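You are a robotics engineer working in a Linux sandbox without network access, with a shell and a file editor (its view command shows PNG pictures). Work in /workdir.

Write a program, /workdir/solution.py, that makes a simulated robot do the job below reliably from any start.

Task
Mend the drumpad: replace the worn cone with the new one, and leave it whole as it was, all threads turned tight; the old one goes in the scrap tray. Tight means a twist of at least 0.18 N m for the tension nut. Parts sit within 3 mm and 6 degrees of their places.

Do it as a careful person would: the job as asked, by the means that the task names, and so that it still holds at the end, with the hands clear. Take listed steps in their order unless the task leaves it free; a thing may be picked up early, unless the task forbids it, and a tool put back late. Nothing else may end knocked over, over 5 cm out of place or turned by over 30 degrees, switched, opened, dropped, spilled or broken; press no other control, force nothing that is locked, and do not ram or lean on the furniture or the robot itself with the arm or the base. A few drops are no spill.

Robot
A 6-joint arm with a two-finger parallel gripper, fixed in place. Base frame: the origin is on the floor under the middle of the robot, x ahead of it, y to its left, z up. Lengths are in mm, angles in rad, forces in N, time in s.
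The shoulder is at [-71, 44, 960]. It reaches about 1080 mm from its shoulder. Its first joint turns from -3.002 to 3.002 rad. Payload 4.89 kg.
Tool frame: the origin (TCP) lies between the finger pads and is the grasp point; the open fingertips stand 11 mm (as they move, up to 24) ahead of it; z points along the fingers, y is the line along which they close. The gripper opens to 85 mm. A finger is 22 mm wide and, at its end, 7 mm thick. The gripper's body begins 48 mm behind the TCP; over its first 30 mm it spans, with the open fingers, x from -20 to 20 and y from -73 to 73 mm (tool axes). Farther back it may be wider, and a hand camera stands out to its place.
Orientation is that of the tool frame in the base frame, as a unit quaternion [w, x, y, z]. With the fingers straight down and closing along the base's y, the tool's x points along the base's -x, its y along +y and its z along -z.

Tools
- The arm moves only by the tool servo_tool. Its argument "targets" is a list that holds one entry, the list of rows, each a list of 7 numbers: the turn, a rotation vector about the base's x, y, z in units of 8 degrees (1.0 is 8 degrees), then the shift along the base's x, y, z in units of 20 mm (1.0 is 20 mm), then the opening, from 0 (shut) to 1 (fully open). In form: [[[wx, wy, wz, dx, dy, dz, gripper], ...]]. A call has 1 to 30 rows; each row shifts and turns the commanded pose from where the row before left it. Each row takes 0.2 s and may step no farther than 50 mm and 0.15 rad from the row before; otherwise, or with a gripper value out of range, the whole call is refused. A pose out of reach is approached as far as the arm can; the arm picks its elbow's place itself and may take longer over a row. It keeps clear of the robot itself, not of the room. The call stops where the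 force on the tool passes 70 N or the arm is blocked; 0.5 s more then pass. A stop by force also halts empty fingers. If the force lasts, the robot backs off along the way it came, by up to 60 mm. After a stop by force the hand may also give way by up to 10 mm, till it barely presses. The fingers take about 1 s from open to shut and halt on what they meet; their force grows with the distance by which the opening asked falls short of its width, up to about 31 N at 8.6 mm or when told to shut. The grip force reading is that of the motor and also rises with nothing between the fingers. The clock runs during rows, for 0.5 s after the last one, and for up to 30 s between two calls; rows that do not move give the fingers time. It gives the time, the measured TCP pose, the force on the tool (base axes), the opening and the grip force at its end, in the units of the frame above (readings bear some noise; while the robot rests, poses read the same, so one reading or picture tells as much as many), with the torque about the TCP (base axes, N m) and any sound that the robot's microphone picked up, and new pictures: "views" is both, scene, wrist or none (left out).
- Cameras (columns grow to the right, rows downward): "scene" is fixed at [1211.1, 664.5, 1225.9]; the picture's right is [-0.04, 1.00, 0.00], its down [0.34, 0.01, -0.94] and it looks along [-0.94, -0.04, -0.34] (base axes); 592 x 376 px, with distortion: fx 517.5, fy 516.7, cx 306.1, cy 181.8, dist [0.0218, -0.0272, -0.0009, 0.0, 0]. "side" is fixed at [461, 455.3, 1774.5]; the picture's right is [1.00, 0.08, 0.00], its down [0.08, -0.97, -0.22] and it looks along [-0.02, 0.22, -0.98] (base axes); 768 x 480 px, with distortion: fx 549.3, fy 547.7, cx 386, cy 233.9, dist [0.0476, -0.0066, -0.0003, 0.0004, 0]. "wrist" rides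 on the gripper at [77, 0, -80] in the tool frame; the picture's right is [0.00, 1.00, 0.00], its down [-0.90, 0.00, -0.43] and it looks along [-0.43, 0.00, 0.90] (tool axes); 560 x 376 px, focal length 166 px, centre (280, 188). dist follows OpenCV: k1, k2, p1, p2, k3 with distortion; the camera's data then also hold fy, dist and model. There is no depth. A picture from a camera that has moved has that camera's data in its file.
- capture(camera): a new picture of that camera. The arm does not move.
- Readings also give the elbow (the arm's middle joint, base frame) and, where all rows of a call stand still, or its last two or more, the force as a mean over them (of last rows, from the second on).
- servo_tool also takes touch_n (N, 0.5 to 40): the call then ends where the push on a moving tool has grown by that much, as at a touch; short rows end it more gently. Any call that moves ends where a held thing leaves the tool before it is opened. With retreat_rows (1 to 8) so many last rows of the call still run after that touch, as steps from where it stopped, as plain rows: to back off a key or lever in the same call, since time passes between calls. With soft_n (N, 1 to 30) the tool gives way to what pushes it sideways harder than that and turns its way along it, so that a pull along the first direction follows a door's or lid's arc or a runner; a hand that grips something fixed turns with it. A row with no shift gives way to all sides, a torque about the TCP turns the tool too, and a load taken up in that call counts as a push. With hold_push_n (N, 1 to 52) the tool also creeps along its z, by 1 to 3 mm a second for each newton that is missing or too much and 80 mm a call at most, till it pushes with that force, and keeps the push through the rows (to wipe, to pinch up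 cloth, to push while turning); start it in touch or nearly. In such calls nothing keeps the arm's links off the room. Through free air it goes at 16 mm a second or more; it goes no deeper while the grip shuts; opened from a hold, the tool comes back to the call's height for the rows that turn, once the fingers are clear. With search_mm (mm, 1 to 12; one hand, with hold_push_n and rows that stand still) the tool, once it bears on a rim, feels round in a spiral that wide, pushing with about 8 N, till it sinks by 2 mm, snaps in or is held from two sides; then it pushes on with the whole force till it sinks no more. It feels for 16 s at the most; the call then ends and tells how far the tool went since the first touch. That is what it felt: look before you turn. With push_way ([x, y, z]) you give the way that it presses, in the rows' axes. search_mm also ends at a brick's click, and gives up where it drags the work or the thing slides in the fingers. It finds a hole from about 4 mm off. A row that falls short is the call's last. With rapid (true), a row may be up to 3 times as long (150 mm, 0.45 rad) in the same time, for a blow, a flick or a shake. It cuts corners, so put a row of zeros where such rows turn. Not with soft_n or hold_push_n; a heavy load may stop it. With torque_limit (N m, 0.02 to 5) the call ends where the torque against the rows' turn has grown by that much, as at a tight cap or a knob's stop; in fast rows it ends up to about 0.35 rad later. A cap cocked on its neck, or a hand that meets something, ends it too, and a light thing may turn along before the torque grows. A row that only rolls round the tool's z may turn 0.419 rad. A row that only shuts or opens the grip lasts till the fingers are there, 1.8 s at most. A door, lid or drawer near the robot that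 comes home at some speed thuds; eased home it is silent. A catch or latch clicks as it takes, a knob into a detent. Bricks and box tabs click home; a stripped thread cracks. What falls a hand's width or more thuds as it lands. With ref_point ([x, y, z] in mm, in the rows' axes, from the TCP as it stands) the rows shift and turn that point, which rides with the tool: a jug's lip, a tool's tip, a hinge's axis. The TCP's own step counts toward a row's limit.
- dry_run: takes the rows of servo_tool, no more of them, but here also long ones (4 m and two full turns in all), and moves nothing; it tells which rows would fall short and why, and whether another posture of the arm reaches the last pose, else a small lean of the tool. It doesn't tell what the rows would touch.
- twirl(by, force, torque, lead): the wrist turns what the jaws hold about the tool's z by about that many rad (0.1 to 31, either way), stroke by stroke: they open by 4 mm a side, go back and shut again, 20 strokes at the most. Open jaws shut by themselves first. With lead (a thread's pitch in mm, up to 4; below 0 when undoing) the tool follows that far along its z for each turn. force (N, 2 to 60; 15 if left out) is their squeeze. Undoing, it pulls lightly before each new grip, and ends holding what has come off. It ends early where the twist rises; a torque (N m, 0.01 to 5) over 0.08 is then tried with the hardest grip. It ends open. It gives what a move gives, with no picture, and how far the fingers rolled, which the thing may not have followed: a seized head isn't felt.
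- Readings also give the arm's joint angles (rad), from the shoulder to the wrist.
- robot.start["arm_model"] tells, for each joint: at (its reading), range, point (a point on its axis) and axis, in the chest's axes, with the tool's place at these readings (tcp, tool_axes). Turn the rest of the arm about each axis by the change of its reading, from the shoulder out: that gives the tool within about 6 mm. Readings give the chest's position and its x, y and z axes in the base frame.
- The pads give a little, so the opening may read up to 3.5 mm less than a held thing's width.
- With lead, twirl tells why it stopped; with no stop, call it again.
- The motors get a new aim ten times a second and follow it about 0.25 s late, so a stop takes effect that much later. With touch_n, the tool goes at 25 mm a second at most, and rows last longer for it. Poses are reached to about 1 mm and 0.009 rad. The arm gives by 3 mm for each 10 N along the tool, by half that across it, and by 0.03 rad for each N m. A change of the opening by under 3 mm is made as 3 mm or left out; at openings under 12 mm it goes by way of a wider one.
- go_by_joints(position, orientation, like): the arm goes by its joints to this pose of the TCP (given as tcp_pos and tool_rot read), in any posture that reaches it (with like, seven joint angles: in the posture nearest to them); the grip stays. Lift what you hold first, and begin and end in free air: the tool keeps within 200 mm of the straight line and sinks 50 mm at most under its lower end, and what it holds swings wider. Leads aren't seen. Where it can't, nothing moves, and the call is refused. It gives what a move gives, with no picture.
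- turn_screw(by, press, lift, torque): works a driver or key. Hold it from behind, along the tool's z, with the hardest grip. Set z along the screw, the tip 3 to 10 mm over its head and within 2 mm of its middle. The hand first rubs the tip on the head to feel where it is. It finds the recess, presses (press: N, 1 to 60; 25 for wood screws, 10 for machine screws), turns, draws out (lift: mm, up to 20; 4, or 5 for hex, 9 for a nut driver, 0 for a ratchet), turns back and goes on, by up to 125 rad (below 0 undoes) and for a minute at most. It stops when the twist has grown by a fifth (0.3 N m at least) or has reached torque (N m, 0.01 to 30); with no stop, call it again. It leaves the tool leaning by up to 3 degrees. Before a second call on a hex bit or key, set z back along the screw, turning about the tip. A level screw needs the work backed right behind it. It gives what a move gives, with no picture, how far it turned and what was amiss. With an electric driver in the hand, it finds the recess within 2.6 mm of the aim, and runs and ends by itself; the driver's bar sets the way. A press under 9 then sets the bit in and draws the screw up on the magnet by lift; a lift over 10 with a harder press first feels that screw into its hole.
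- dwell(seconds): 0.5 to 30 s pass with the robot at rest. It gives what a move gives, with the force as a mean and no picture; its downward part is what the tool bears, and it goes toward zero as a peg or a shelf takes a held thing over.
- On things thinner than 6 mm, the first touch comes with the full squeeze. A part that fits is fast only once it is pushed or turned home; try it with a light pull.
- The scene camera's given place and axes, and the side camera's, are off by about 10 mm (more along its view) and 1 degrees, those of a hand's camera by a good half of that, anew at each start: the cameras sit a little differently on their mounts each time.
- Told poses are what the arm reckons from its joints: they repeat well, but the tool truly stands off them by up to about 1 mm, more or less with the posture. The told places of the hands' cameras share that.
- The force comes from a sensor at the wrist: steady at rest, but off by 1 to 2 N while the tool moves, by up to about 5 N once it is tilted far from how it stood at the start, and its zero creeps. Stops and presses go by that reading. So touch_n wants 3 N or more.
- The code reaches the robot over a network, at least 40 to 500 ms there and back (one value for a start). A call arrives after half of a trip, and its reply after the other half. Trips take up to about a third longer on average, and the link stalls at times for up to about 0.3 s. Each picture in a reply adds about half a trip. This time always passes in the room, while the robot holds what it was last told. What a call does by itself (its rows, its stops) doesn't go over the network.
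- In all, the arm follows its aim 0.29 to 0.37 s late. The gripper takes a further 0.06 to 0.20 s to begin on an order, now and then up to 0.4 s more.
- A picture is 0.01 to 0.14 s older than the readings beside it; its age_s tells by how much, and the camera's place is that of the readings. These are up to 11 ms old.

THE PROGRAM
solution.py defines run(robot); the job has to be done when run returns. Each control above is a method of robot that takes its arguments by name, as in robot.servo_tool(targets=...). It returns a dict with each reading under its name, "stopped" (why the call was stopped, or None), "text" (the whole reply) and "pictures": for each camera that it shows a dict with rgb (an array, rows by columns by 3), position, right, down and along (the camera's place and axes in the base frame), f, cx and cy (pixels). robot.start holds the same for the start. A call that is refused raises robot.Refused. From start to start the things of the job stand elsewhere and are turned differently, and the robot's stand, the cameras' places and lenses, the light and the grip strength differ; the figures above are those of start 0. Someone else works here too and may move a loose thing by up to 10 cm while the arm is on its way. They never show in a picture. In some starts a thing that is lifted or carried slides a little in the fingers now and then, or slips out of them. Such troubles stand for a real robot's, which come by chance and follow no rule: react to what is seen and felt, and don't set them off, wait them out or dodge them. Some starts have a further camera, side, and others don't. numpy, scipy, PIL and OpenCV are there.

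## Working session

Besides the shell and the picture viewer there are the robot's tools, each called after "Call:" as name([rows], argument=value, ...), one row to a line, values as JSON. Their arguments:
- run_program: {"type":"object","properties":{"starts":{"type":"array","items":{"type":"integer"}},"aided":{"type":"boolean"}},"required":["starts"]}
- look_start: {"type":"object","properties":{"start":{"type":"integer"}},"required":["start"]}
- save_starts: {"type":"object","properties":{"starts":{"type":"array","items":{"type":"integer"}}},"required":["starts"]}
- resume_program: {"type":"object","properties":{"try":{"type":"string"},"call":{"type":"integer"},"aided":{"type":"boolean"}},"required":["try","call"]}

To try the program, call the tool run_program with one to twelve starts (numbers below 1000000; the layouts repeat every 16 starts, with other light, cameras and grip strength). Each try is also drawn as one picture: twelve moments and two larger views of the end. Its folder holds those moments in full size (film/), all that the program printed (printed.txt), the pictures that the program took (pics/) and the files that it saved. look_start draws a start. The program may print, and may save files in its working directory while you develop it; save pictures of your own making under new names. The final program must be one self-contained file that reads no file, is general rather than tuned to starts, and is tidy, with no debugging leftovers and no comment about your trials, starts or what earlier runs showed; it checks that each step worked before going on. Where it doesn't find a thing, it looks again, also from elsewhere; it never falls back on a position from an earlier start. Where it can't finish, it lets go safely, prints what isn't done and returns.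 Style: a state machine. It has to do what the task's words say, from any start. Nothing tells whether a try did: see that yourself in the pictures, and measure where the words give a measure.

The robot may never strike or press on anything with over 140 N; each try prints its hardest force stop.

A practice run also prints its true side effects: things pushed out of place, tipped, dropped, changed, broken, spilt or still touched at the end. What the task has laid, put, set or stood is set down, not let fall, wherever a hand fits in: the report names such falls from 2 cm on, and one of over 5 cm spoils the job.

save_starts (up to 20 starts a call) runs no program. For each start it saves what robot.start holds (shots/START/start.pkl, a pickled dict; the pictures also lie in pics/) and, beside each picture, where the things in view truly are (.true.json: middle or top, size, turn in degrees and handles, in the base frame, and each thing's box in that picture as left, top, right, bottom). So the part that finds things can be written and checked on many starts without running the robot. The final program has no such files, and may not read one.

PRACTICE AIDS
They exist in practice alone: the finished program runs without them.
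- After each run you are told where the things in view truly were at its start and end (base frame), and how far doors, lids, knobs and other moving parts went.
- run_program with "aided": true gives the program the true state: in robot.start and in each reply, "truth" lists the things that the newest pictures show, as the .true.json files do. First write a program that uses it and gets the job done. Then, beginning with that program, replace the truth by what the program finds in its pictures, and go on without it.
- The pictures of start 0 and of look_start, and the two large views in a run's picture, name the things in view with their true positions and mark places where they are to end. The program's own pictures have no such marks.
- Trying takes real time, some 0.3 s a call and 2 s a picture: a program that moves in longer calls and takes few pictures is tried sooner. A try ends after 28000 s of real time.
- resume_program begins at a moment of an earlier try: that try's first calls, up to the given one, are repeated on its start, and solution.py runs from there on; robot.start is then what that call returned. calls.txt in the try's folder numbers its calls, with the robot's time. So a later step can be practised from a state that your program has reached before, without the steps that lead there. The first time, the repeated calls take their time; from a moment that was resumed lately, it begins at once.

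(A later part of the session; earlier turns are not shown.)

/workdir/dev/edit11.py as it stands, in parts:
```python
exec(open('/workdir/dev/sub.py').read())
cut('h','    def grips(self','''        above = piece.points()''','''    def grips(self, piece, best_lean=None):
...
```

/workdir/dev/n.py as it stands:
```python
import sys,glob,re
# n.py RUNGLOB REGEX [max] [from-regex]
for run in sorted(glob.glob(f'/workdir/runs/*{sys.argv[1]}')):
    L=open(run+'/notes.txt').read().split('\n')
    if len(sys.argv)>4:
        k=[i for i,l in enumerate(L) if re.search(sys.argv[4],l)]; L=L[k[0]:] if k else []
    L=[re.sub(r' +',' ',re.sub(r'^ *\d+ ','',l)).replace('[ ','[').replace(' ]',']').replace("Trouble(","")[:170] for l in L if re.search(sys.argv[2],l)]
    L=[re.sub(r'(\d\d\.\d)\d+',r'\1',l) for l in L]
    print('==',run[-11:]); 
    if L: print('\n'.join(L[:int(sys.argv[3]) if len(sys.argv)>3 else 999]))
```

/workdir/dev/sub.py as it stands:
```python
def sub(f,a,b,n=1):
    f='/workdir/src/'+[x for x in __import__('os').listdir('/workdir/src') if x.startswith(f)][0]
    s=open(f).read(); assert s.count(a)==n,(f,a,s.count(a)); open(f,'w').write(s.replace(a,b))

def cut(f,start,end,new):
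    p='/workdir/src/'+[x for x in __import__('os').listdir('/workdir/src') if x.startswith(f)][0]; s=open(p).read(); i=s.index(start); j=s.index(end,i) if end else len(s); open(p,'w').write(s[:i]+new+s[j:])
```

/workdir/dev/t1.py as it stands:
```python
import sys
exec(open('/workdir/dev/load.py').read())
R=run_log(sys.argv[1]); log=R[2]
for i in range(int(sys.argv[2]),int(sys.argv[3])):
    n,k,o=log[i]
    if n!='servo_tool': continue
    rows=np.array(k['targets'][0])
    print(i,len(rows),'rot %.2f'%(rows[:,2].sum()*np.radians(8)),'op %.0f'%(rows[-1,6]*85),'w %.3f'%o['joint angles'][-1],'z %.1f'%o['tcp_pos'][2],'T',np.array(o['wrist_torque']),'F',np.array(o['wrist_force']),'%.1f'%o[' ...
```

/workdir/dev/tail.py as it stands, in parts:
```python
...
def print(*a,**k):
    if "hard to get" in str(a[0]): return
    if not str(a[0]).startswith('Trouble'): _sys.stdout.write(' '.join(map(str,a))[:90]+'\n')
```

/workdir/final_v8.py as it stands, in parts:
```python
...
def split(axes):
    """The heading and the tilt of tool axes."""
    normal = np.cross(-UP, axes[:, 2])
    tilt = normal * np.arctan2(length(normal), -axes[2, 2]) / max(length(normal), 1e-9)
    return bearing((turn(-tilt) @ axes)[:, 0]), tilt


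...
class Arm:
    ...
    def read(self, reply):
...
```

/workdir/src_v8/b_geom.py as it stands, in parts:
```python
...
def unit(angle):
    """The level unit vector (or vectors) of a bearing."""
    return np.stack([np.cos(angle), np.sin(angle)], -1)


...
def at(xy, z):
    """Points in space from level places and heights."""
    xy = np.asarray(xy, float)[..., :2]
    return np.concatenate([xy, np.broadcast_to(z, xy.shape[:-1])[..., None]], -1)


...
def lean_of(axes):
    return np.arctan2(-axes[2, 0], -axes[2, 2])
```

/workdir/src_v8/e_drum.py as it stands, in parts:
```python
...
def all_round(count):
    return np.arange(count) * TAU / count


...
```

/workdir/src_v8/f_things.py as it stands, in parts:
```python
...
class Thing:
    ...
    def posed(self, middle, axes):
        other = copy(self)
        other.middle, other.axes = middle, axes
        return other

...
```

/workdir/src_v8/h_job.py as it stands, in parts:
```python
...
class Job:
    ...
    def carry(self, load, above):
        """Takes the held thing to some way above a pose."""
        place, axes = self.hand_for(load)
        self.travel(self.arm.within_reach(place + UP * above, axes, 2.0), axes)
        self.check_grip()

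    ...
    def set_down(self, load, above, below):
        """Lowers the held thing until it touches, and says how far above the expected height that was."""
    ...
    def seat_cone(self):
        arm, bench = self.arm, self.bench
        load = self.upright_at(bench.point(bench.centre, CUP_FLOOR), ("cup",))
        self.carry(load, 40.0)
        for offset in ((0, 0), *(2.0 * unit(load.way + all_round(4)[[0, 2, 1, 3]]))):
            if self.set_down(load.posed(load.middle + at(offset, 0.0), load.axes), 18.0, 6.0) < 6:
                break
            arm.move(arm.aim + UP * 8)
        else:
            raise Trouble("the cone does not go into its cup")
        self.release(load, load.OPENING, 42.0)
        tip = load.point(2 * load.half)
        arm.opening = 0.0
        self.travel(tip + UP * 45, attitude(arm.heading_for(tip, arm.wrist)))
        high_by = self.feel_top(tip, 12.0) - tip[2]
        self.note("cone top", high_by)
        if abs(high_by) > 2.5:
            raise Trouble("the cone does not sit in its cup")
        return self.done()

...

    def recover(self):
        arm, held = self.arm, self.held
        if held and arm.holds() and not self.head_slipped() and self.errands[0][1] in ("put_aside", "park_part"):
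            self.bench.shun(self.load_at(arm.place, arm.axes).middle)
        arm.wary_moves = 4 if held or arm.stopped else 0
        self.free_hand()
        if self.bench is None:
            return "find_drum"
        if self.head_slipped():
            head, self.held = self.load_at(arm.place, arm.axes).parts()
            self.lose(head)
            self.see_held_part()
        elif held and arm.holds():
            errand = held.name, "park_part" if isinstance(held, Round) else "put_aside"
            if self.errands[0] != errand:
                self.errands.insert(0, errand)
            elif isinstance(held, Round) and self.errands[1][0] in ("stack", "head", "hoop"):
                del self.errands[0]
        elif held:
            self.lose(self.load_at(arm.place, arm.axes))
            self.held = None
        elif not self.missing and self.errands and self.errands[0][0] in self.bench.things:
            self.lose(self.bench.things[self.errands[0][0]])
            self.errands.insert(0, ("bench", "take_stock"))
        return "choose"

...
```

Call:
run_program(starts=[190,193], aided=true)

```text
start 190: the program ran to its end; ended at 808 s after 327 calls; force stops 0; side effects: none; picture: runs/033_start190/film.png
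truly, at the start (base frame, mm): new cone middle [320.0, -908.0, 758.0], turned 7.0 degrees; mesh head middle [349.0, -765.0, 800.0], turned -90.0 degrees; drum hoop middle [361.0, -765.0, 806.0], turned -90.0 degrees; tension nut middle [449.0, -765.0, 817.0], turned -90.0 degrees; tension nut middle [299.0, -678.0, 817.0], turned -90.0 degrees; tension nut middle [299.0, -851.0, 817.0], turned -90.0 degrees; scrap tray top [323.0, -595.0, 744.0], turned -104.0 degrees; scrap tray middle [323.0, -595.0, 755.0], turned -104.0 degrees; leaflet middle [590.0, -710.0, 873.0], turned -86.0 degrees
truly, at the end (base frame, mm): new cone middle [349.0, -764.0, 779.0], turned -16.0 degrees; mesh head middle [349.0, -764.0, 800.0], turned -90.0 degrees; drum hoop middle [361.0, -765.0, 806.0], turned -90.0 degrees; tension nut middle [449.0, -765.0, 817.0], turned 76.0 degrees; tension nut middle [299.0, -678.0, 817.0], turned 68.0 degrees; tension nut middle [299.0, -851.0, 817.0], turned 64.0 degrees; worn cone middle [320.0, -595.0, 762.0], turned -164.0 degrees; scrap tray top [323.0, -595.0, 744.0], turned -104.0 degrees; scrap tray middle [323.0, -595.0, 755.0], turned -104.0 degrees; leaflet middle [590.0, -710.0, 873.0], turned -86.0 degrees
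The drumpad is mended.

start 193: the program ran to its end; ended at 1157 s after 465 calls; force stops 0; side effects: none; picture: runs/033_start193/film.png
truly, at the start (base frame, mm): new cone middle [805.0, 383.0, 758.0], turned 97.0 degrees; mesh head middle [865.0, 299.0, 800.0], turned 0.0 degrees; drum hoop middle [865.0, 310.0, 806.0], turned 0.0 degrees; tension nut middle [865.0, 399.0, 817.0], turned 0.0 degrees; tension nut middle [778.0, 249.0, 817.0], turned 0.0 degrees; tension nut middle [952.0, 249.0, 817.0], turned 0.0 degrees; scrap tray top [707.0, 295.0, 744.0], turned -95.0 degrees
truly, at the end (base frame, mm): new cone middle [865.0, 300.0, 779.0], turned 89.0 degrees; mesh head middle [864.0, 299.0, 800.0], turned 0.0 degrees; drum hoop middle [865.0, 310.0, 806.0], turned 0.0 degrees; tension nut middle [865.0, 399.0, 817.0], turned -127.0 degrees; tension nut middle [778.0, 249.0, 817.0], turned 155.0 degrees; tension nut middle [952.0, 249.0, 817.0], turned 80.0 degrees; worn cone middle [709.0, 293.0, 762.0], turned 28.0 degrees; scrap tray top [707.0, 295.0, 744.0], turned -95.0 degrees; scrap tray middle [707.0, 295.0, 755.0], turned -95.0 degrees; leaflet middle [906.0, 562.0, 873.0], turned 1.0 degrees
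The drumpad is mended.
```

```bash
cd /workdir; awk '{d=$2-p; p=$2; printf "%s:%s%s(%.1f) ", $1, substr($4,1,1), "", d; if (NR%14==0) print ""}' runs/032_start190/calls.txt | sed -n 12,32p; echo; python dev/n.py '033_start190' '.' 200 | cut -c1-200 | tail -42
```

```text
155:s(1.2) 156:s(1.0) 157:s(2.4) 158:s(1.6) 159:s(1.8) 160:s(3.4) 161:s(1.0) 162:s(1.0) 163:s(3.5) 164:s(1.4) 165:s(1.4) 166:s(1.6) 167:s(1.0) 168:s(3.6) 
169:s(1.0) 170:s(5.1) 171:c(0.2) 172:s(1.2) 173:s(1.0) 174:s(1.1) 175:s(1.1) 176:s(1.6) 177:s(5.8) 178:s(3.4) 179:c(0.3) 180:s(1.6) 181:c(0.3) 182:s(4.2) 
183:c(0.2) 184:s(1.5) 185:s(1.1) 186:s(1.0) 187:s(1.0) 188:s(2.6) 189:s(5.6) 190:s(3.5) 191:s(1.4) 192:s(1.2) 193:s(2.3) 194:c(0.3) 195:s(4.9) 196:c(0.2) 
197:s(2.2) 198:s(1.6) 199:s(1.6) 200:s(5.1) 201:s(1.0) 202:s(1.0) 203:s(1.1) 204:s(1.0) 205:s(3.7) 206:s(2.1) 207:s(2.7) 208:s(5.4) 209:s(4.7) 210:s(1.0) 
211:s(1.0) 212:s(1.1) 213:s(1.0) 214:s(5.8) 215:s(4.8) 216:s(1.1) 217:s(5.0) 218:s(4.2) 219:s(6.2) 220:s(4.2) 221:s(1.0) 222:s(5.9) 223:s(4.0) 224:s(5.8) 
225:s(4.2) 226:s(1.0) 227:s(1.1) 228:s(1.0) 229:s(1.0) 230:s(3.6) 231:s(2.1) 232:s(1.1) 233:s(1.2) 234:s(1.6) 235:s(1.1) 236:s(1.2) 237:s(1.5) 238:s(2.2) 
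239:s(1.1) 240:s(1.0) 241:s(1.1) 242:s(2.0) 243:s(1.6) 244:s(1.4) 245:s(1.5) 246:s(12.2) 247:c(0.3) 248:s(5.5) 249:c(0.3) 250:s(1.2) 251:s(6.9) 252:s(1.6) 
253:s(1.0) 254:s(1.0) 255:s(2.0) 256:s(1.9) 257:s(4.3) 258:s(1.0) 259:s(1.0) 260:s(1.0) 261:s(1.0) 262:s(4.3) 263:s(1.7) 264:s(4.2) 265:s(4.2) 266:s(1.9) 
267:s(4.5) 268:s(4.4) 269:s(1.8) 270:s(4.2) 271:s(4.4) 272:s(2.0) 273:s(4.2) 274:s(4.4) 275:s(1.6) 276:s(4.2) 277:s(1.1) 278:s(1.0) 279:s(1.0) 280:s(1.0) 
281:s(4.4) 282:s(1.8) 283:s(4.1) 284:s(4.4) 285:s(2.0) 286:s(1.6) 287:s(3.3) 288:c(0.2) 289:s(1.4) 290:s(1.0) 291:s(1.0) 292:s(1.0) 293:s(4.1) 294:s(1.4) 
295:s(1.4) 296:c(0.3) 297:s(1.6) 298:s(1.1) 299:s(1.0) 300:s(1.0) 301:s(2.0) 302:s(1.6) 303:s(1.6) 304:s(2.9) 305:s(1.0) 306:s(1.0) 307:s(1.0) 308:s(1.0) 
309:s(3.8) 310:s(2.0) 311:s(2.6) 312:s(4.4) 313:s(4.6) 314:s(1.0) 315:s(1.0) 316:s(5.8) 317:s(4.5) 318:s(1.0) 319:s(1.0) 320:s(1.0) 321:s(5.1) 322:s(4.6) 
323:s(5.0) 324:s(4.6) 325:s(1.1) 326:s(1.0) 327:s(1.0) 328:s(1.0) 329:s(5.0) 330:s(4.3) 331:s(6.4) 332:s(4.2) 333:s(1.0) 334:s(3.2) 335:s(1.9) 336:s(1.1) 
337:s(1.0) 338:s(1.0) 339:s(1.0) 340:s(1.2) 341:s(1.6) 342:s(1.2) 343:s(2.1) 344:s(1.2) 345:s(2.2) 346:s(1.3) 347:s(4.4) 348:c(0.2) 349:s(2.1) 350:s(1.7) 
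351:s(1.6) 352:s(5.9) 353:s(1.0) 354:s(3.7) 355:s(2.0) 356:s(2.8) 357:s(5.8) 358:s(4.2) 359:s(5.0) 360:s(4.4) 361:s(1.0) 362:s(6.2) 363:s(4.4) 364:s(1.0) 
365:s(1.1) 366:s(1.0) 367:s(1.0) 368:s(5.4) 369:s(4.8) 370:s(5.4) 371:s(4.2) 372:s(1.0) 373:s(1.0) 374:s(1.0) 375:s(6.9) 376:s(4.2) 377:s(3.3) 378:s(1.8) 
379:s(1.0) 380:s(1.2) 381:s(1.7) 382:s(1.2) 383:s(1.2) 384:s(1.2) 385:s(1.3) 386:s(1.0) 387:s(1.4) 388:s(1.2) 389:s(4.8) 390:c(0.2) 391:s(1.1) 392:s(1.0) 
393:s(1.0) 394:s(1.1) 395:s(2.0) 396:s(1.6) 397:s(1.6) 398:s(4.1) 399:s(1.0) 400:s(1.0) 401:s(1.1) 402:s(1.0) 403:s(2.7) 404:s(5.5) 405:s(2.1) 406:s(2.7) 
407:s(1.0) 408:s(1.1) 409:s(1.0) 410:s(5.8) 411:s(4.6) 412:s(5.2) 413:s(4.7) 414:s(1.0) 415:s(5.4) 416:s(4.2) 417:s(1.0) 418:s(6.2) 419:s(4.3) 420:s(1.0) 
421:s(1.0) 422:s(1.0) 423:s(1.0) 424:s(4.6) 425:s(4.7) 426:s(6.0) 427:s(4.1) 428:s(3.5) 429:s(1.7) 430:s(1.0) 431:s(1.1) 432:s(1.2) 433:s(1.6) 434:s(1.2) 
435:s(1.1) 436:s(1.0) 437:s(1.2) 438:s(1.2) 439:s(1.4) 440:s(1.2) 441:s(3.0) 442:c(0.2) 443:s(5.6) 444:c(0.2) 445:s(3.2) 446:c(0.3) 
#166 down new cone True [-0.068 -0.001 3.699] 27.2
#172 cone top -0.9
#172 > take_part stack
#172 pinch 90.0 16.8 True 0.0
#174 part seen [0.749 0.519 -0.052] 0.0 2.26 [2.68]
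#179 held part [0.237 0.936 -0.35] [0.001 0.001 0.01] 1.881
#181 held part [-0.138 -0.152 0.274] [0. -0. -0.] 1.895
#181 > fit_part stack
#183 held part [-0.294 -0.022 -0.309] [0.002 0.003 -0.003] 1.863
#188 swivelled [0.249 -0.094 12.1] None [-0.2 -0.3 -1.5] [0.17 0. 0.01]
#189 down stack True [0.049 -0.494 0.062] 9.6
#193 let go [-0.847 -0.287 0.118] [-0.009 -0.001 -0.007] 1.31
#193 > take_piece third nut
#193 grip third nut 13.9 -0.0 0.0 46.0 [0. 0. 23.2]
#195 confirm third nut 1 [-0.25 0.25 0.] 0.561
#201 > start_nut third nut
#204 down third nut True [0.736 -0.584 0.2] 25.6
#205 > drive_nut third nut
#230 seated -0.017 0.11
#230 > tighten_nut third nut
#236 twist 0.26 0.02 [0. 0.2 0.37] 36.5
#238 > take_piece second nut
#238 grip second nut 13.9 -0.0 0.0 46.0 [0. 0. 23.2]
#240 confirm second nut 1 [-0.5 0. 0.] 0.43
#243 > start_nut second nut
#249 down second nut True [0.573 -0.436 0.201] 25.6
#250 > drive_nut second nut
#268 seated 0.027 0.1
#268 > tighten_nut second nut
#275 twist 0.373 0.01 [0. 0.1 0.23 0.41] 36.9
#277 > take_piece first nut
#277 grip first nut 13.7 -0.0 0.0 46.0 [0. 0. 23.2]
#279 confirm first nut 1 [0. 0.5 0.] 0.552
#282 > start_nut first nut
#285 down first nut True [0.58 -0.347 -0.1] 25.6
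#286 > drive_nut first nut
#309 seated 0.0 0.08
#309 > tighten_nut first nut
#319 twist 0.307 -0.01 [0. 0.2 0.3 0.43] 37.3
#321 > take_stock bench
#325 confirm worn cone 2 [-1.125 0.375 0.] 0.424
#325 > withdraw 
```

```bash
cd /workdir; python dev/n.py '033_start193' 'cone|grip|confirm' 200 | cut -c1-220 | head -40; cat dev/tail.py
```

```text
== 33_start193
#20 first new cone [805.2 384.8 757.9] 0.283
#56 confirm first nut 1 [-0.5 1. 0.] 0.372
#83 confirm second nut 1 [0.5 1. 0.] 0.449
#158 confirm third nut 1 [1. 0.5 0.] 0.413
#162 confirm tray 2 [-1.125 1.5 0.] 0.882
#162 confirm new cone 1 [-0.375 -0.375 0.] 0.565
#162 confirm first nut 2 [0.375 -0.375 0.] 0.356
#162 confirm second nut 2 [-1.875 0.375 0.] 0.233
#162 confirm third nut 2 [0. 0.75 0.] 0.337
#181 > take_piece worn cone
#181 grip worn cone 13.9 -0.0 0.0 50.0 [0. 0. 29.1]
#183 confirm worn cone 1 [0. 1. 0.] 0.548
#186 > scrap_cone worn cone
#188 confirm tray 1 [-2. -0.5 0.] 0.834
#191 down worn cone True [0.173 -0.17 -0.401] 26.9
#194 confirm worn cone 1 [0.5 0. 0.] 0.454
#194 > take_piece new cone
#194 grip new cone 9.069 -0.35 0.0 50.0 [0. 0. 37.1]
#196 confirm new cone 1 [-0.5 -0.5 0.] 0.683
#203 > seat_cone new cone
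#209 down new cone True [-0.084 0.089 6.5] 27.2
#213 down new cone True [-0.484 0.189 6.6] 27.2
#219 down new cone True [0.416 -0.411 6.4] 27.2
#225 down new cone True [-0.384 0.289 6.3] 27.2
#231 down new cone True [-0.184 -0.011 6.5] 27.2
#232 !! seat_cone 'the cone does not go into its cup')
#232 > recover new cone
#234 > put_aside new cone
#234 aside new cone [-90.3 99.6] 0.0 -0.354
#239 down new cone True [-0.136 0.136 0.] 26.9
#242 confirm new cone 1 [0.5 0.5 0.] 0.702
#242 > take_piece new cone
#242 grip new cone 13.8 -0.0 0.0 50.0 [0. 0. 33.6]
#244 confirm new cone 1 [-0.75 0. 0.] 0.741
#252 > seat_cone new cone
#258 down new cone True [-0.414 0.39 2.901] 27.2
#264 cone top -0.5
#289 grip third nut 8.22 0.28 0.0 46.0 [0. 0. 25.5]
#372 grip second nut 13.8 -0.0 0.0 46.0 [0. 0. 23.2]


# ---- development only
import pickle, traceback, io, sys as _sys
np.set_printoptions(suppress=True, precision=3, linewidth=220)
class Recorder:
    def __init__(s, robot): s._r=robot; s.Refused=robot.Refused; s.start=robot.start; s.log=[]
    def __getattr__(s, name):
        f=getattr(s._r,name)
        def call(**k):
            o=f(**k)
            s.log.append((name,k,{a:(b if a!='pictures' else {c:{e:g for e,g in d.items() if e!='rgb'} for c,d in b.items()}) for a,b in o.items()}))
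            return o
        return call
def _plain(o):
    if isinstance(o,(Thing,Bench)): return ('@obj',type(o).__name__,_plain(o.__dict__))
    if isinstance(o,dict): return {k:_plain(v) for k,v in o.items()}
    if isinstance(o,list): return [_plain(v) for v in o]
    return o
def _fancy(o):
    if isinstance(o,tuple) and len(o)==3 and isinstance(o[0],str) and o[0]=='@obj':
        c=globals()[o[1]]; x=c.__new__(c); x.__dict__.update(_fancy(o[2])); return x
    if isinstance(o,dict): return {k:_fancy(v) for k,v in o.items()}
    if isinstance(o,list): return [_fancy(v) for v in o]
    return o
def snapshot(job):
    d={k:v for k,v in job.__dict__.items() if k not in ('robot','arm','first_view','first_looks') and not callable(v)}
    return pickle.dumps((_plain(d),None,{k:v for k,v in job.arm.__dict__.items() if k not in('robot','reply')}))
def restore(job,blob):
    d,b,a=pickle.loads(blob); job.__dict__.update(_fancy(d)); job.arm.__dict__.update(a)
RESUME=None
def HOOK(job): pass
def run(robot):
    rec=Recorder(robot); marks=[]; lines=[]
    if RESUME and 'arm_model' not in rec.start: rec.start=dict(rec.start,arm_model=RESUME[2])
    job=Job(rec)
    def note(*what):
        lines.append('%4.0f #%d '%(job.arm.reply['clock'],len(rec.log))+' '.join(str(np.round(w,3)) if not isinstance(w,(str,bool,np.bool_,type(None))) else str(w) for w in what))
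    job.note=note
    if RESUME: restore(job,RESUME[1])
    HOOK(job)
    for name in STATES:
        def wrapped(name=name,f=getattr(job,name)):
            if name!='choose': marks.append((name,len(rec.log),snapshot(job))); note('>',name,job.errands[0][0] if job.errands else '')
            try: return f()
            except Trouble as e: note('!!',name,repr(e)); raise
            except Exception as e: note('!!!',name,traceback.format_exc()); raise
        setattr(job,name,wrapped)
    try:
        job.work(*RESUME[:1]) if RESUME else job.work()
    finally:
        pickle.dump((dict(rec.start,pictures={}),rec.log,marks),open('log.pkl','wb')); open('notes.txt','w').write('\n'.join(lines)+'\n')
def print(*a,**k):
    if "hard to get" in str(a[0]): return
    if not str(a[0]).startswith('Trouble'): _sys.stdout.write(' '.join(map(str,a))[:90]+'\n')
```

```bash
cd /workdir; cat > solution.py <<'E'
def run(robot):
    print(robot.start["text"][:900])
E
```

```text
(no output)
```

Call:
resume_program(try="032_start190", call=238)

```text
start 190: the program ran to its end; ended at 586 s after 0 calls; force stops 1, the hardest at 70 N; side effects: none; picture: runs/034_start190/film.png
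truly, at the start (base frame, mm): new cone middle [320.0, -908.0, 758.0], turned 7.0 degrees; mesh head middle [349.0, -765.0, 800.0], turned -90.0 degrees; drum hoop middle [361.0, -765.0, 806.0], turned -90.0 degrees; tension nut middle [449.0, -765.0, 817.0], turned -90.0 degrees; tension nut middle [299.0, -678.0, 817.0], turned -90.0 degrees; tension nut middle [299.0, -851.0, 817.0], turned -90.0 degrees; scrap tray top [323.0, -595.0, 744.0], turned -104.0 degrees; scrap tray middle [323.0, -595.0, 755.0], turned -104.0 degrees; leaflet middle [590.0, -710.0, 873.0], turned -86.0 degrees
truly, at the end (base frame, mm): new cone middle [349.0, -764.0, 779.0], turned 12.0 degrees; mesh head middle [349.0, -763.0, 801.0], turned -90.0 degrees; drum hoop middle [360.0, -765.0, 806.0], turned -90.0 degrees; tension nut middle [429.0, -624.0, 757.0], turned 37.0 degrees; tension nut middle [228.0, -675.0, 757.0], turned -58.0 degrees; tension nut middle [299.0, -851.0, 817.0], turned 105.0 degrees; worn cone middle [321.0, -595.0, 762.0], turned -164.0 degrees; scrap tray top [323.0, -595.0, 744.0], turned -104.0 degrees; scrap tray middle [323.0, -595.0, 755.0], turned -104.0 degrees; leaflet middle [590.0, -710.0, 873.0], turned -86.0 degrees
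clock: 586.3
tcp_pos: [298.3, -850.7, 870.7]
tool_rot: [0.001, 0.345, 0.939, -0.001]
wrist_force: [0.2, 0.3, -0.7]
wrist_torque: [-0.03, 0.04, -0.02]
width: 39.6
finger_force: 0.0
joint angles: [-1.45, 1.117, 0.0, 0.541, 1.662, 1.569, -0.747]
elbow: [113.0, -378.0, 1146.0]
joints allow a turn about the tool's z of: [3.665, -2.269]
chest position: [0.1, -0.0, 960.1]
chest axes: [[1.0, 0.0, 0.0], [0.0, 1.0, 0.0], [0.0, 0.0, 1.0]]
stops so far: 1, the hardest at 70 N
```

Call:
resume_program(try="032_start190", call=237)

```text
start 190: the program ran to its end; ended at 584 s after 0 calls; force stops 1, the hardest at 70 N; side effects: none; picture: runs/035_start190/film.png
truly, at the start (base frame, mm): new cone middle [320.0, -908.0, 758.0], turned 7.0 degrees; mesh head middle [349.0, -765.0, 800.0], turned -90.0 degrees; drum hoop middle [361.0, -765.0, 806.0], turned -90.0 degrees; tension nut middle [449.0, -765.0, 817.0], turned -90.0 degrees; tension nut middle [299.0, -678.0, 817.0], turned -90.0 degrees; tension nut middle [299.0, -851.0, 817.0], turned -90.0 degrees; scrap tray top [323.0, -595.0, 744.0], turned -104.0 degrees; scrap tray middle [323.0, -595.0, 755.0], turned -104.0 degrees; leaflet middle [590.0, -710.0, 873.0], turned -86.0 degrees
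truly, at the end (base frame, mm): new cone middle [349.0, -764.0, 779.0], turned 12.0 degrees; mesh head middle [349.0, -763.0, 801.0], turned -90.0 degrees; drum hoop middle [360.0, -765.0, 806.0], turned -90.0 degrees; tension nut middle [429.0, -624.0, 757.0], turned 37.0 degrees; tension nut middle [228.0, -675.0, 757.0], turned -58.0 degrees; tension nut middle [299.0, -851.0, 817.0], turned 105.0 degrees; worn cone middle [321.0, -595.0, 762.0], turned -164.0 degrees; scrap tray top [323.0, -595.0, 744.0], turned -104.0 degrees; scrap tray middle [323.0, -595.0, 755.0], turned -104.0 degrees; leaflet middle [590.0, -710.0, 873.0], turned -86.0 degrees
clock: 584.1
tcp_pos: [298.2, -850.6, 842.6]
tool_rot: [0.001, 0.345, 0.939, -0.001]
wrist_force: [-0.1, -0.5, 0.0]
mean force: [-0.07, -0.45, 0.05]
wrist_torque: [0.07, -0.02, 0.01]
width: 39.6
finger_force: 0.0
joint angles: [-1.45, 1.131, 0.0, 0.585, 1.719, 1.569, -0.747]
elbow: [112.9, -380.9, 1141.0]
joints allow a turn about the tool's z of: [3.665, -2.269]
chest position: [0.1, -0.0, 960.1]
chest axes: [[1.0, 0.0, 0.0], [0.0, 1.0, 0.0], [0.0, 0.0, 1.0]]
stops so far: 1, the hardest at 70 N
```

Call:
resume_program(try="032_start190", call=235)

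```text
start 190: the program ran to its end; ended at 582 s after 0 calls; force stops 1, the hardest at 70 N; side effects: pad nut3 is still touched; picture: runs/036_start190/film.png
truly, at the start (base frame, mm): new cone middle [320.0, -908.0, 758.0], turned 7.0 degrees; mesh head middle [349.0, -765.0, 800.0], turned -90.0 degrees; drum hoop middle [361.0, -765.0, 806.0], turned -90.0 degrees; tension nut middle [449.0, -765.0, 817.0], turned -90.0 degrees; tension nut middle [299.0, -678.0, 817.0], turned -90.0 degrees; tension nut middle [299.0, -851.0, 817.0], turned -90.0 degrees; scrap tray top [323.0, -595.0, 744.0], turned -104.0 degrees; scrap tray middle [323.0, -595.0, 755.0], turned -104.0 degrees; leaflet middle [590.0, -710.0, 873.0], turned -86.0 degrees
truly, at the end (base frame, mm): new cone middle [349.0, -764.0, 779.0], turned 12.0 degrees; mesh head middle [349.0, -763.0, 801.0], turned -90.0 degrees; drum hoop middle [360.0, -765.0, 806.0], turned -90.0 degrees; tension nut middle [429.0, -624.0, 757.0], turned 37.0 degrees; tension nut middle [228.0, -675.0, 757.0], turned -58.0 degrees; tension nut middle [299.0, -851.0, 817.0], turned 105.0 degrees; worn cone middle [321.0, -595.0, 762.0], turned -164.0 degrees; scrap tray top [323.0, -595.0, 744.0], turned -104.0 degrees; scrap tray middle [323.0, -595.0, 755.0], turned -104.0 degrees; leaflet middle [590.0, -710.0, 873.0], turned -86.0 degrees
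clock: 581.4
tcp_pos: [298.2, -850.5, 842.6]
tool_rot: [0.001, 0.345, 0.939, -0.001]
wrist_force: [0.9, -0.3, 0.1]
wrist_torque: [0.24, -0.15, 0.04]
width: 25.6
finger_force: 36.6
joint angles: [-1.45, 1.131, 0.0, 0.586, 1.721, 1.571, -0.747]
elbow: [113.0, -381.0, 1141.0]
joints allow a turn about the tool's z of: [3.665, -2.269]
chest position: [0.1, -0.0, 960.1]
chest axes: [[1.0, 0.0, 0.0], [0.0, 1.0, 0.0], [0.0, 0.0, 1.0]]
stops so far: 1, the hardest at 70 N
stopped in row 2: the force on the tool passed its limit at 70 N (the readings are from after the stop); the commanded pose is now the measured one
```

Call:
resume_program(try="032_start190", call=230)

```text
start 190: the program ran to its end; ended at 574 s after 0 calls; force stops 0; side effects: pad nut3 is still touched; picture: runs/037_start190/film.png
truly, at the start (base frame, mm): new cone middle [320.0, -908.0, 758.0], turned 7.0 degrees; mesh head middle [349.0, -765.0, 800.0], turned -90.0 degrees; drum hoop middle [361.0, -765.0, 806.0], turned -90.0 degrees; tension nut middle [449.0, -765.0, 817.0], turned -90.0 degrees; tension nut middle [299.0, -678.0, 817.0], turned -90.0 degrees; tension nut middle [299.0, -851.0, 817.0], turned -90.0 degrees; scrap tray top [323.0, -595.0, 744.0], turned -104.0 degrees; scrap tray middle [323.0, -595.0, 755.0], turned -104.0 degrees; leaflet middle [590.0, -710.0, 873.0], turned -86.0 degrees
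truly, at the end (base frame, mm): new cone middle [349.0, -764.0, 779.0], turned 12.0 degrees; mesh head middle [349.0, -764.0, 801.0], turned -91.0 degrees; drum hoop middle [361.0, -765.0, 806.0], turned -90.0 degrees; tension nut middle [429.0, -624.0, 757.0], turned 37.0 degrees; tension nut middle [228.0, -675.0, 757.0], turned -58.0 degrees; tension nut middle [299.0, -851.0, 817.0], turned 110.0 degrees; worn cone middle [321.0, -595.0, 762.0], turned -164.0 degrees; scrap tray top [323.0, -595.0, 744.0], turned -104.0 degrees; scrap tray middle [323.0, -595.0, 755.0], turned -104.0 degrees; leaflet middle [590.0, -710.0, 873.0], turned -86.0 degrees
clock: 574.3
tcp_pos: [298.1, -850.2, 842.8]
tool_rot: [0.002, 0.467, 0.884, 0.002]
wrist_force: [-3.1, 7.7, 0.7]
wrist_torque: [0.08, -0.04, 0.0]
width: 24.8
finger_force: 36.5
joint angles: [-1.45, 1.134, 0.0, 0.578, 1.71, 1.566, -0.478]
elbow: [113.0, -381.0, 1140.0]
joints allow a turn about the tool's z of: [3.491, -2.443]
chest position: [0.0, 0.2, 960.1]
chest axes: [[1.0, 0.0, 0.0001], [0.0, 1.0, -0.0002], [-0.0001, 0.0002, 1.0]]
stopped in row 10: the torque grew by the amount asked; the commanded pose is now the measured one
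```

Call:
resume_program(try="032_start190", call=234)

```text
start 190: the program ran to its end; ended at 580 s after 0 calls; force stops 0; side effects: pad nut3 is still touched; picture: runs/038_start190/film.png
truly, at the start (base frame, mm): new cone middle [320.0, -908.0, 758.0], turned 7.0 degrees; mesh head middle [349.0, -765.0, 800.0], turned -90.0 degrees; drum hoop middle [361.0, -765.0, 806.0], turned -90.0 degrees; tension nut middle [449.0, -765.0, 817.0], turned -90.0 degrees; tension nut middle [299.0, -678.0, 817.0], turned -90.0 degrees; tension nut middle [299.0, -851.0, 817.0], turned -90.0 degrees; scrap tray top [323.0, -595.0, 744.0], turned -104.0 degrees; scrap tray middle [323.0, -595.0, 755.0], turned -104.0 degrees; leaflet middle [590.0, -710.0, 873.0], turned -86.0 degrees
truly, at the end (base frame, mm): mesh head middle [349.0, -764.0, 801.0], turned -91.0 degrees; drum hoop middle [361.0, -765.0, 806.0], turned -90.0 degrees; tension nut middle [429.0, -624.0, 757.0], turned 37.0 degrees; tension nut middle [228.0, -675.0, 757.0], turned -58.0 degrees; tension nut middle [299.0, -851.0, 817.0], turned 110.0 degrees; worn cone middle [321.0, -595.0, 762.0], turned -164.0 degrees; scrap tray top [323.0, -595.0, 744.0], turned -104.0 degrees; scrap tray middle [323.0, -595.0, 755.0], turned -104.0 degrees; leaflet middle [590.0, -710.0, 873.0], turned -86.0 degrees
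clock: 580.3
tcp_pos: [298.2, -850.6, 843.3]
tool_rot: [0.002, 0.329, 0.944, -0.001]
wrist_force: [0.7, 0.2, 0.9]
mean force: [0.17, -0.05, 0.15]
wrist_torque: [0.13, -0.15, 0.0]
width: 26.0
finger_force: 36.7
joint angles: [-1.45, 1.129, 0.0, 0.586, 1.719, 1.567, -0.78]
elbow: [112.9, -380.9, 1141.0]
joints allow a turn about the tool's z of: [3.84, -2.269]
chest position: [0.1, -0.0, 960.1]
chest axes: [[1.0, 0.0, 0.0], [0.0, 1.0, 0.0], [0.0, 0.0, 1.0]]
```

```bash
cd /workdir; cp final_v8.py solution.py; cat > dev/f1.py <<'E'
exec(open('/workdir/dev/load.py').read())
n=0; tight=0
for f in sorted(glob.glob('/workdir/runs/*/log.pkl')):
    try: start,log,marks=pickle.load(open(f,'rb'))
    except Exception as e: continue
    n+=1; tight+=sum(m[0]=='tighten_nut' for m in marks)
    for i,(name,k,o) in enumerate(log):
        if 'passed its limit' in (o.get('stopped') or '') or 'blocked' in (o.get('stopped') or ''):
            st=[m[0] for m in marks if m[1]<=i]
            print(f.split('/')[-2],i,st[-1] if st else '',o['stopped'][:75],o['wrist_force'],o['width'])
print(n,'logs',tight,'tightenings')
E
python dev/f1.py; python dev/t1.py 033_start190 226 238
```

```text
018_start105 246 drive_nut stopped in row 1: the force on the tool passed its limit at 84 N (the readi [0.3, -0.1, 1.0] 40.3
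019_start118 277 park_part stopped in row 7: the force on the tool passed its limit at 83 N (the readi [-1.6, 0.6, 0.1] 12.0
020_start130 393 search stopped in row 4: the force on the tool passed its limit at 105 N (the read [-0.7, -3.5, -4.5] 85.3
020_start130 397 search stopped in row 3: the force on the tool passed its limit at 84 N (the readi [0.2, -1.5, -6.6] 84.5
020_start130 401 search stopped in row 3: the force on the tool passed its limit at 107 N (the read [1.1, -1.5, -6.6] 84.8
020_start130 405 search stopped in row 3: the force on the tool passed its limit at 86 N (the readi [0.0, -1.3, -8.1] 84.8
020_start130 409 search stopped in row 3: the force on the tool passed its limit at 99 N (the readi [-1.0, -0.8, -4.9] 85.3
020_start130 413 search stopped in row 3: the force on the tool passed its limit at 93 N (the readi [-1.3, -1.5, -6.7] 85.3
020_start130 417 search stopped in row 4: the force on the tool passed its limit at 89 N (the readi [-2.9, -0.2, -5.6] 84.5
020_start130 421 search stopped in row 4: the force on the tool passed its limit at 84 N (the readi [-0.5, -0.1, -6.2] 84.5
020_start130 425 search stopped in row 3: the force on the tool passed its limit at 85 N (the readi [-0.7, 0.2, -5.3] 84.5
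020_start130 429 search stopped in row 3: the force on the tool passed its limit at 80 N (the readi [0.0, 0.2, -7.9] 84.8
020_start130 433 search stopped in row 3: the force on the tool passed its limit at 78 N (the readi [-0.5, 0.0, -6.9] 84.5
020_start130 437 search stopped in row 4: the force on the tool passed its limit at 72 N (the readi [-1.0, 0.5, -7.4] 84.8
020_start130 441 search stopped in row 5: the force on the tool passed its limit at 87 N (the readi [-2.0, 0.4, -4.7] 85.3
020_start130 445 search stopped in row 5: the force on the tool passed its limit at 105 N (the read [-2.4, 0.9, -7.8] 84.8
020_start130 449 search stopped in row 5: the force on the tool passed its limit at 90 N (the readi [-1.7, 1.0, -8.0] 84.8
021_start137 422 park_part stopped in row 4: the force on the tool passed its limit at 108 N (the read [-4.8, -2.8, 2.2] 4.0
027_start172 507 take_piece stopped in row 1: the force on the tool passed its limit at 72 N (the readi [1.3, -0.3, -0.1] 65.5
027_start173 1570 take_piece stopped in row 1: the force on the tool passed its limit at 74 N (the readi [2.1, -0.7, -0.1] 56.2
029_start170 804 take_piece stopped in row 1: the force on the tool passed its limit at 74 N (the readi [3.0, -1.8, 0.1] 63.6
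029_start171 241 take_piece stopped in row 1: the force on the tool passed its limit at 70 N (the readi [-1.0, 2.2, 1.5] 50.4
145 logs 105 tightenings
226 1 rot 0.00 op 40 w -2.845 z 843.1 T [ 0.02  0.03 -0.01] F [ 0.1  0.  -0.4] 40.4 
227 1 rot 0.00 op 40 w -2.855 z 843.1 T [ 0.02  0.03 -0.02] F [ 0.1 -0.1 -0.2] 40.4 
228 1 rot -0.00 op 40 w -2.854 z 843.0 T [ 0.05 -0.01 -0.02] F [-0.2 -0.4  0.3] 40.4 
229 16 rot -5.70 op 0 w -0.546 z 842.5 T [ 0.01 -0.04 -0.11] F [-1.6  3.8 -0.1] 25.6 stopped in row 9: the torque g
230 2 rot 0.30 op 40 w -0.850 z 844.0 T [-0.02 -0.03  0.  ] F [-0.2  0.  -0.1] 40.0 
231 1 rot -0.00 op 40 w -0.848 z 842.4 T [-0.02 -0.08 -0.01] F [-0.7  0.2 -0.1] 40.0 
232 2 rot 0.00 op 40 w -0.848 z 842.6 T [ 0.01 -0.03 -0.02] F [-0.3 -0.1 -0.2] 40.0 
233 1 rot 0.00 op 0 w -0.848 z 842.7 T [ 0.08 -0.2   0.01] F [-0.2 -1.  -0.5] 25.6 
234 2 rot -0.14 op 0 w -0.717 z 842.6 T [-0.15  0.25  0.18] F [0.2 1.8 0.7] 25.6 
235 2 rot -0.13 op 0 w -0.588 z 842.6 T [0.08 0.02 0.35] F [0.8 1.2 0.5] 25.6 
236 1 rot 0.00 op 40 w -0.578 z 842.9 T [0.   0.02 0.01] F [ 0.  -0.1  0. ] 40.4 
237 2 rot 0.00 op 40 w -0.578 z 865.1 T [-0.05 -0.03 -0.02] F [-0.2  0.3 -0.6] 40.4 
```

```bash
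cd /workdir; python - <<'E'
exec(open('dev/sub.py').read())
sub('h','''        elif not self.missing and self.errands and self.errands[0][0] in self.bench.things:
''','''        elif not self.missing and self.errands and self.may_have_moved(self.errands[0][0]):
''')
sub('h','''    def recover(self):
''','''    def may_have_moved(self, name):
        return name in self.bench.things and abs(self.turns.get(name, np.inf)) > 1

    def recover(self):
''')
sub('h','''        self.carry(load, 40.0)
        for offset in ((0, 0), *(2.0 * unit(load.way + all_round(4)[[0, 2, 1, 3]]))):
            if self.set_down(load.posed(load.middle + at(offset, 0.0), load.axes), 18.0, 6.0) < 6:
''','''        self.carry(load, 40.0)
        fingers_on_cup = 6 + 4 * abs(lean_of(arm.aim_axes))
        for offset in ((0, 0), *(2.0 * unit(load.way + all_round(4)[[0, 2, 1, 3]]))):
            if self.set_down(load.posed(load.middle + at(offset, 0.0), load.axes), 18.0, 6.0) < fingers_on_cup:
''')
E
for f in $(grep -l ' drag ' runs/*/notes.txt); do echo "== $f"; grep -E ' drag | touched | dragged |TRUTH' $f | grep -B1 -A3 ' drag ' | cut -c1-150; done | head -90
```

```text
== runs/024_start157/notes.txt
 384 #160    TRUTH ([522.0, 699.0, 751.0], 76, 173.0) [ 98.955 -74.3  ]
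 384 #160 drag [522.089 699.177 750.868] -1.641 [ 41.575 -17.221   0.   ] -0.0
 394 #163 touched [-0.223  0.209 -0.873]
 399 #164 dragged [ 41.377 -16.491 -21.173] None [ 0.4 -0.3  0. ]
 424 #175    TRUTH ([528.0, 696.0, 753.0], 90, -180.0) [101.375 -80.416]
 424 #175 drag [528.126 696.567 752.6  ] -1.571 [ 41.575 -17.221   0.   ] -0.0
 438 #179 touched [-0.747  1.025 -0.3  ]
 442 #180 dragged [ 41.553 -15.975 -20.   ] None [ 0.   0.  -0.2]
 468 #191    TRUTH ([535.0, 699.0, 751.0], 76, 137.0) [107.612 -83.32 ]
 468 #191 drag [534.589 698.927 750.868] -1.601 [45.  0.  0.] -0.0
 476 #194 touched [ 0.261 -0.178 -1.073]
 480 #195 dragged [44.961 -0.278 -9.373] None [0.3 0.  0. ]
 507 #206    TRUTH ([546.0, 701.0, 751.0], 77, 26.0) [117.862 -89.689]
== runs/024_start164/notes.txt
 169 #64    TRUTH ([445.0, 704.0, 751.0], 76, -127.0) [  47.601 -115.416]
 169 #64 drag [444.35  704.934 751.868] -1.349 [41.575 17.221  0.   ] -0.0
 185 #68 touched [-0.013 -0.665 -0.773]
 189 #69 dragged [ 41.487  16.235 -10.173] None [ 1.  -0.7  0.7]
 216 #80    TRUTH ([455.0, 710.0, 751.0], 76, -150.0) [  58.562 -118.947]
--
 347 #133    TRUTH ([199.0, 669.0, 755.0], 76, 89.0) [-150.627   32.818]
 347 #133 drag [199.35  669.684 755.868] -3.082 [ 31.82 -31.82   0.  ] -0.0
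 364 #137 touched [ 0.183  0.115 -1.173]
 369 #138 dragged [ 31.783 -31.385  -2.773] None [-0.7  0.3  4.5]
 397 #149    TRUTH ([234.0, 639.0, 757.0], 90, 95.0) [-147.25   -12.612]
 530 #218    TRUTH ([303.0, 616.0, 751.0], 77, 4.0) [-115.403  -78.006]
 530 #218 drag [302.6   616.184 751.868] -1.279 [ 41.575 -17.221   0.   ] -0.0
 542 #221 touched [ 0.248 -0.223 -1.173]
 547 #222 dragged [ 41.848 -16.623 -11.373] None [-0.3  0.   0.6]
 575 #233    TRUTH ([318.0, 629.0, 751.0], 76, -132.0) [-94.896 -79.412]
== runs/025_start158/notes.txt
 330 #131    TRUTH ([488.0, -776.0, 751.0], 76, 141.0) [ 11.353 139.012]
 330 #131 drag [ 487.419 -776.52   751.868] -1.541 [-19.319   5.176   0.   ] -0.0
 348 #135 touched [0.446 0.483 0.189]
 352 #136 dragged [-14.454   5.083  -0.211] None [13.2 -2.4  4.4]
 381 #147    TRUTH ([483.0, -774.0, 751.0], 77, 160.0) [  8.77 133.85]
 381 #147 drag [ 482.259 -773.932  751.868] -1.701 [-11.647  43.467   0.   ] -0.0
 393 #150 touched [0.488 0.406 0.089]
 398 #151 dragged [-10.212  41.406 -11.511] None [ 5.1 -9.2  6.4]
 426 #162    TRUTH ([481.0, -769.0, 751.0], 77, 160.0) [  4.038 132.772]
 426 #162 drag [ 481.186 -769.199  751.868] -1.701 [-11.647  43.467   0.   ] -0.0
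 440 #165 touched [-0.938 -0.127 -0.211]
 444 #166 dragged [-8.838 42.173 -7.911] None [ 9.5 -5.1  1. ]
 472 #177    TRUTH ([478.0, -755.0, 751.0], 77, 160.0) [ -9.942 129.683]
 472 #177 drag [ 478.113 -755.215  751.868] -1.701 [-11.647  43.467   0.   ] -0.0
 483 #180 touched [ 0.135 -0.011  0.089]
 488 #181 dragged [-12.465  43.989 -21.111] None [ 0.3 -0.3  0. ]
 515 #192    TRUTH ([479.0, -754.0, 751.0], 77, 160.0) [-11.426 129.858]
 515 #192 drag [ 478.289 -753.732  751.868] -1.671 [-11.647  43.467   0.   ] -0.0
 528 #195 touched [-0.474 -0.455 -0.011]
 533 #196 dragged [-12.074  43.445 -19.011] None [0.2 0.7 0.1]
 561 #207    TRUTH ([479.0, -752.0, 751.0], 77, 160.0) [-13.16  130.533]
 561 #207 drag [ 478.966 -751.999  751.868] -1.671 [-11.647  43.467   0.   ] -0.0
 574 #210 touched [ 0.149 -0.389  0.189]
 579 #211 dragged [-11.651  42.611   0.189] None [ 0.6 -2.2  5.3]
 607 #222    TRUTH ([467.0, -710.0, 751.0], 77, 160.0) [-55.375 118.441]
 607 #222 drag [ 466.919 -709.77   751.868] -1.701 [-5.176 19.319  0.   ] -0.0
 620 #226 touched [-0.271 -0.956  0.089]
 624 #227 dragged [-4.271 18.044  0.089] None [ 0.6 -1.8  5. ]
 653 #238    TRUTH ([463.0, -691.0, 751.0], 77, 160.0) [-74.03  114.084]
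== runs/025_start161/notes.txt
 269 #110    TRUTH ([785.0, 373.0, 751.0], 76, 156.0) [-79.752  73.858]
 269 #110 drag [784.765 372.488 750.968] -2.064 [11.647 43.467  0.   ] -0.0
 288 #114 touched [ 0.436  0.459 -0.011]
 292 #115 dragged [ 12.136  44.759 -21.211] None [ 0.  -0.4 -0.3]
 318 #126    TRUTH ([786.0, 374.0, 751.0], 76, 155.0) [-79.222  75.017]
 318 #126 drag [785.298 373.646 750.968] -2.064 [11.647 43.467  0.   ] -0.0
 328 #129 touched [ 0.308  0.309 -0.211]
 333 #130 dragged [ 11.708  43.509 -19.311] None [-0.3 -0.5  0.4]
 359 #141    TRUTH ([787.0, 378.0, 751.0], 76, 155.0) [-78.233  78.77 ]
 359 #141 drag [786.298 377.396 750.968] -2.034 [22.5   38.971  0.   ] -0.0
 372 #144 touched [ 0.229 -0.162 -0.111]
 376 #145 dragged [22.229 39.238 -3.411] None [-0.5  0.4  0. ]
 402 #156    TRUTH ([802.0, 404.0, 751.0], 76, 154.0) [-62.809 104.551]
--
 460 #183    TRUTH ([725.0, 399.0, 757.0], 0, 107.0) [-140.795   99.835]
 460 #183 drag [802.048 403.146 750.968] -2.094 [-14.142  14.142   0.   ] -0.0
 476 #187 touched [ 0.378  0.143 -0.211]
 480 #188 dragged [-13.922  13.343  -4.011] None [-1.  -0.1  0.1]
 506 #199    TRUTH ([799.0, 408.0, 751.0], 77, 156.0) [-66.392 108.626]
--
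 682 #267    TRUTH ([684.0, 308.0, 755.0], 76, -64.0) [-181.026    8.716]
 682 #267 drag [683.298 307.646 754.968] -2.75 [-43.467  11.647   0.   ] -0.0
 702 #272 touched [0.049 0.051 0.089]
 706 #273 dragged [-42.751  11.851  -1.911] None [ 0.1 -0.7  4.3]
 732 #284    TRUTH ([650.0, 317.0, 757.0], 90, -73.0) [-215.548   16.114]
--
 823 #323    TRUTH ([825.0, 384.0, 758.0], 0, 75.0) [-40.     84.882]
 823 #323 drag [653.298 316.646 752.7  ] -2.81 [ 17.321 -10.      0.   ] -0.0
```

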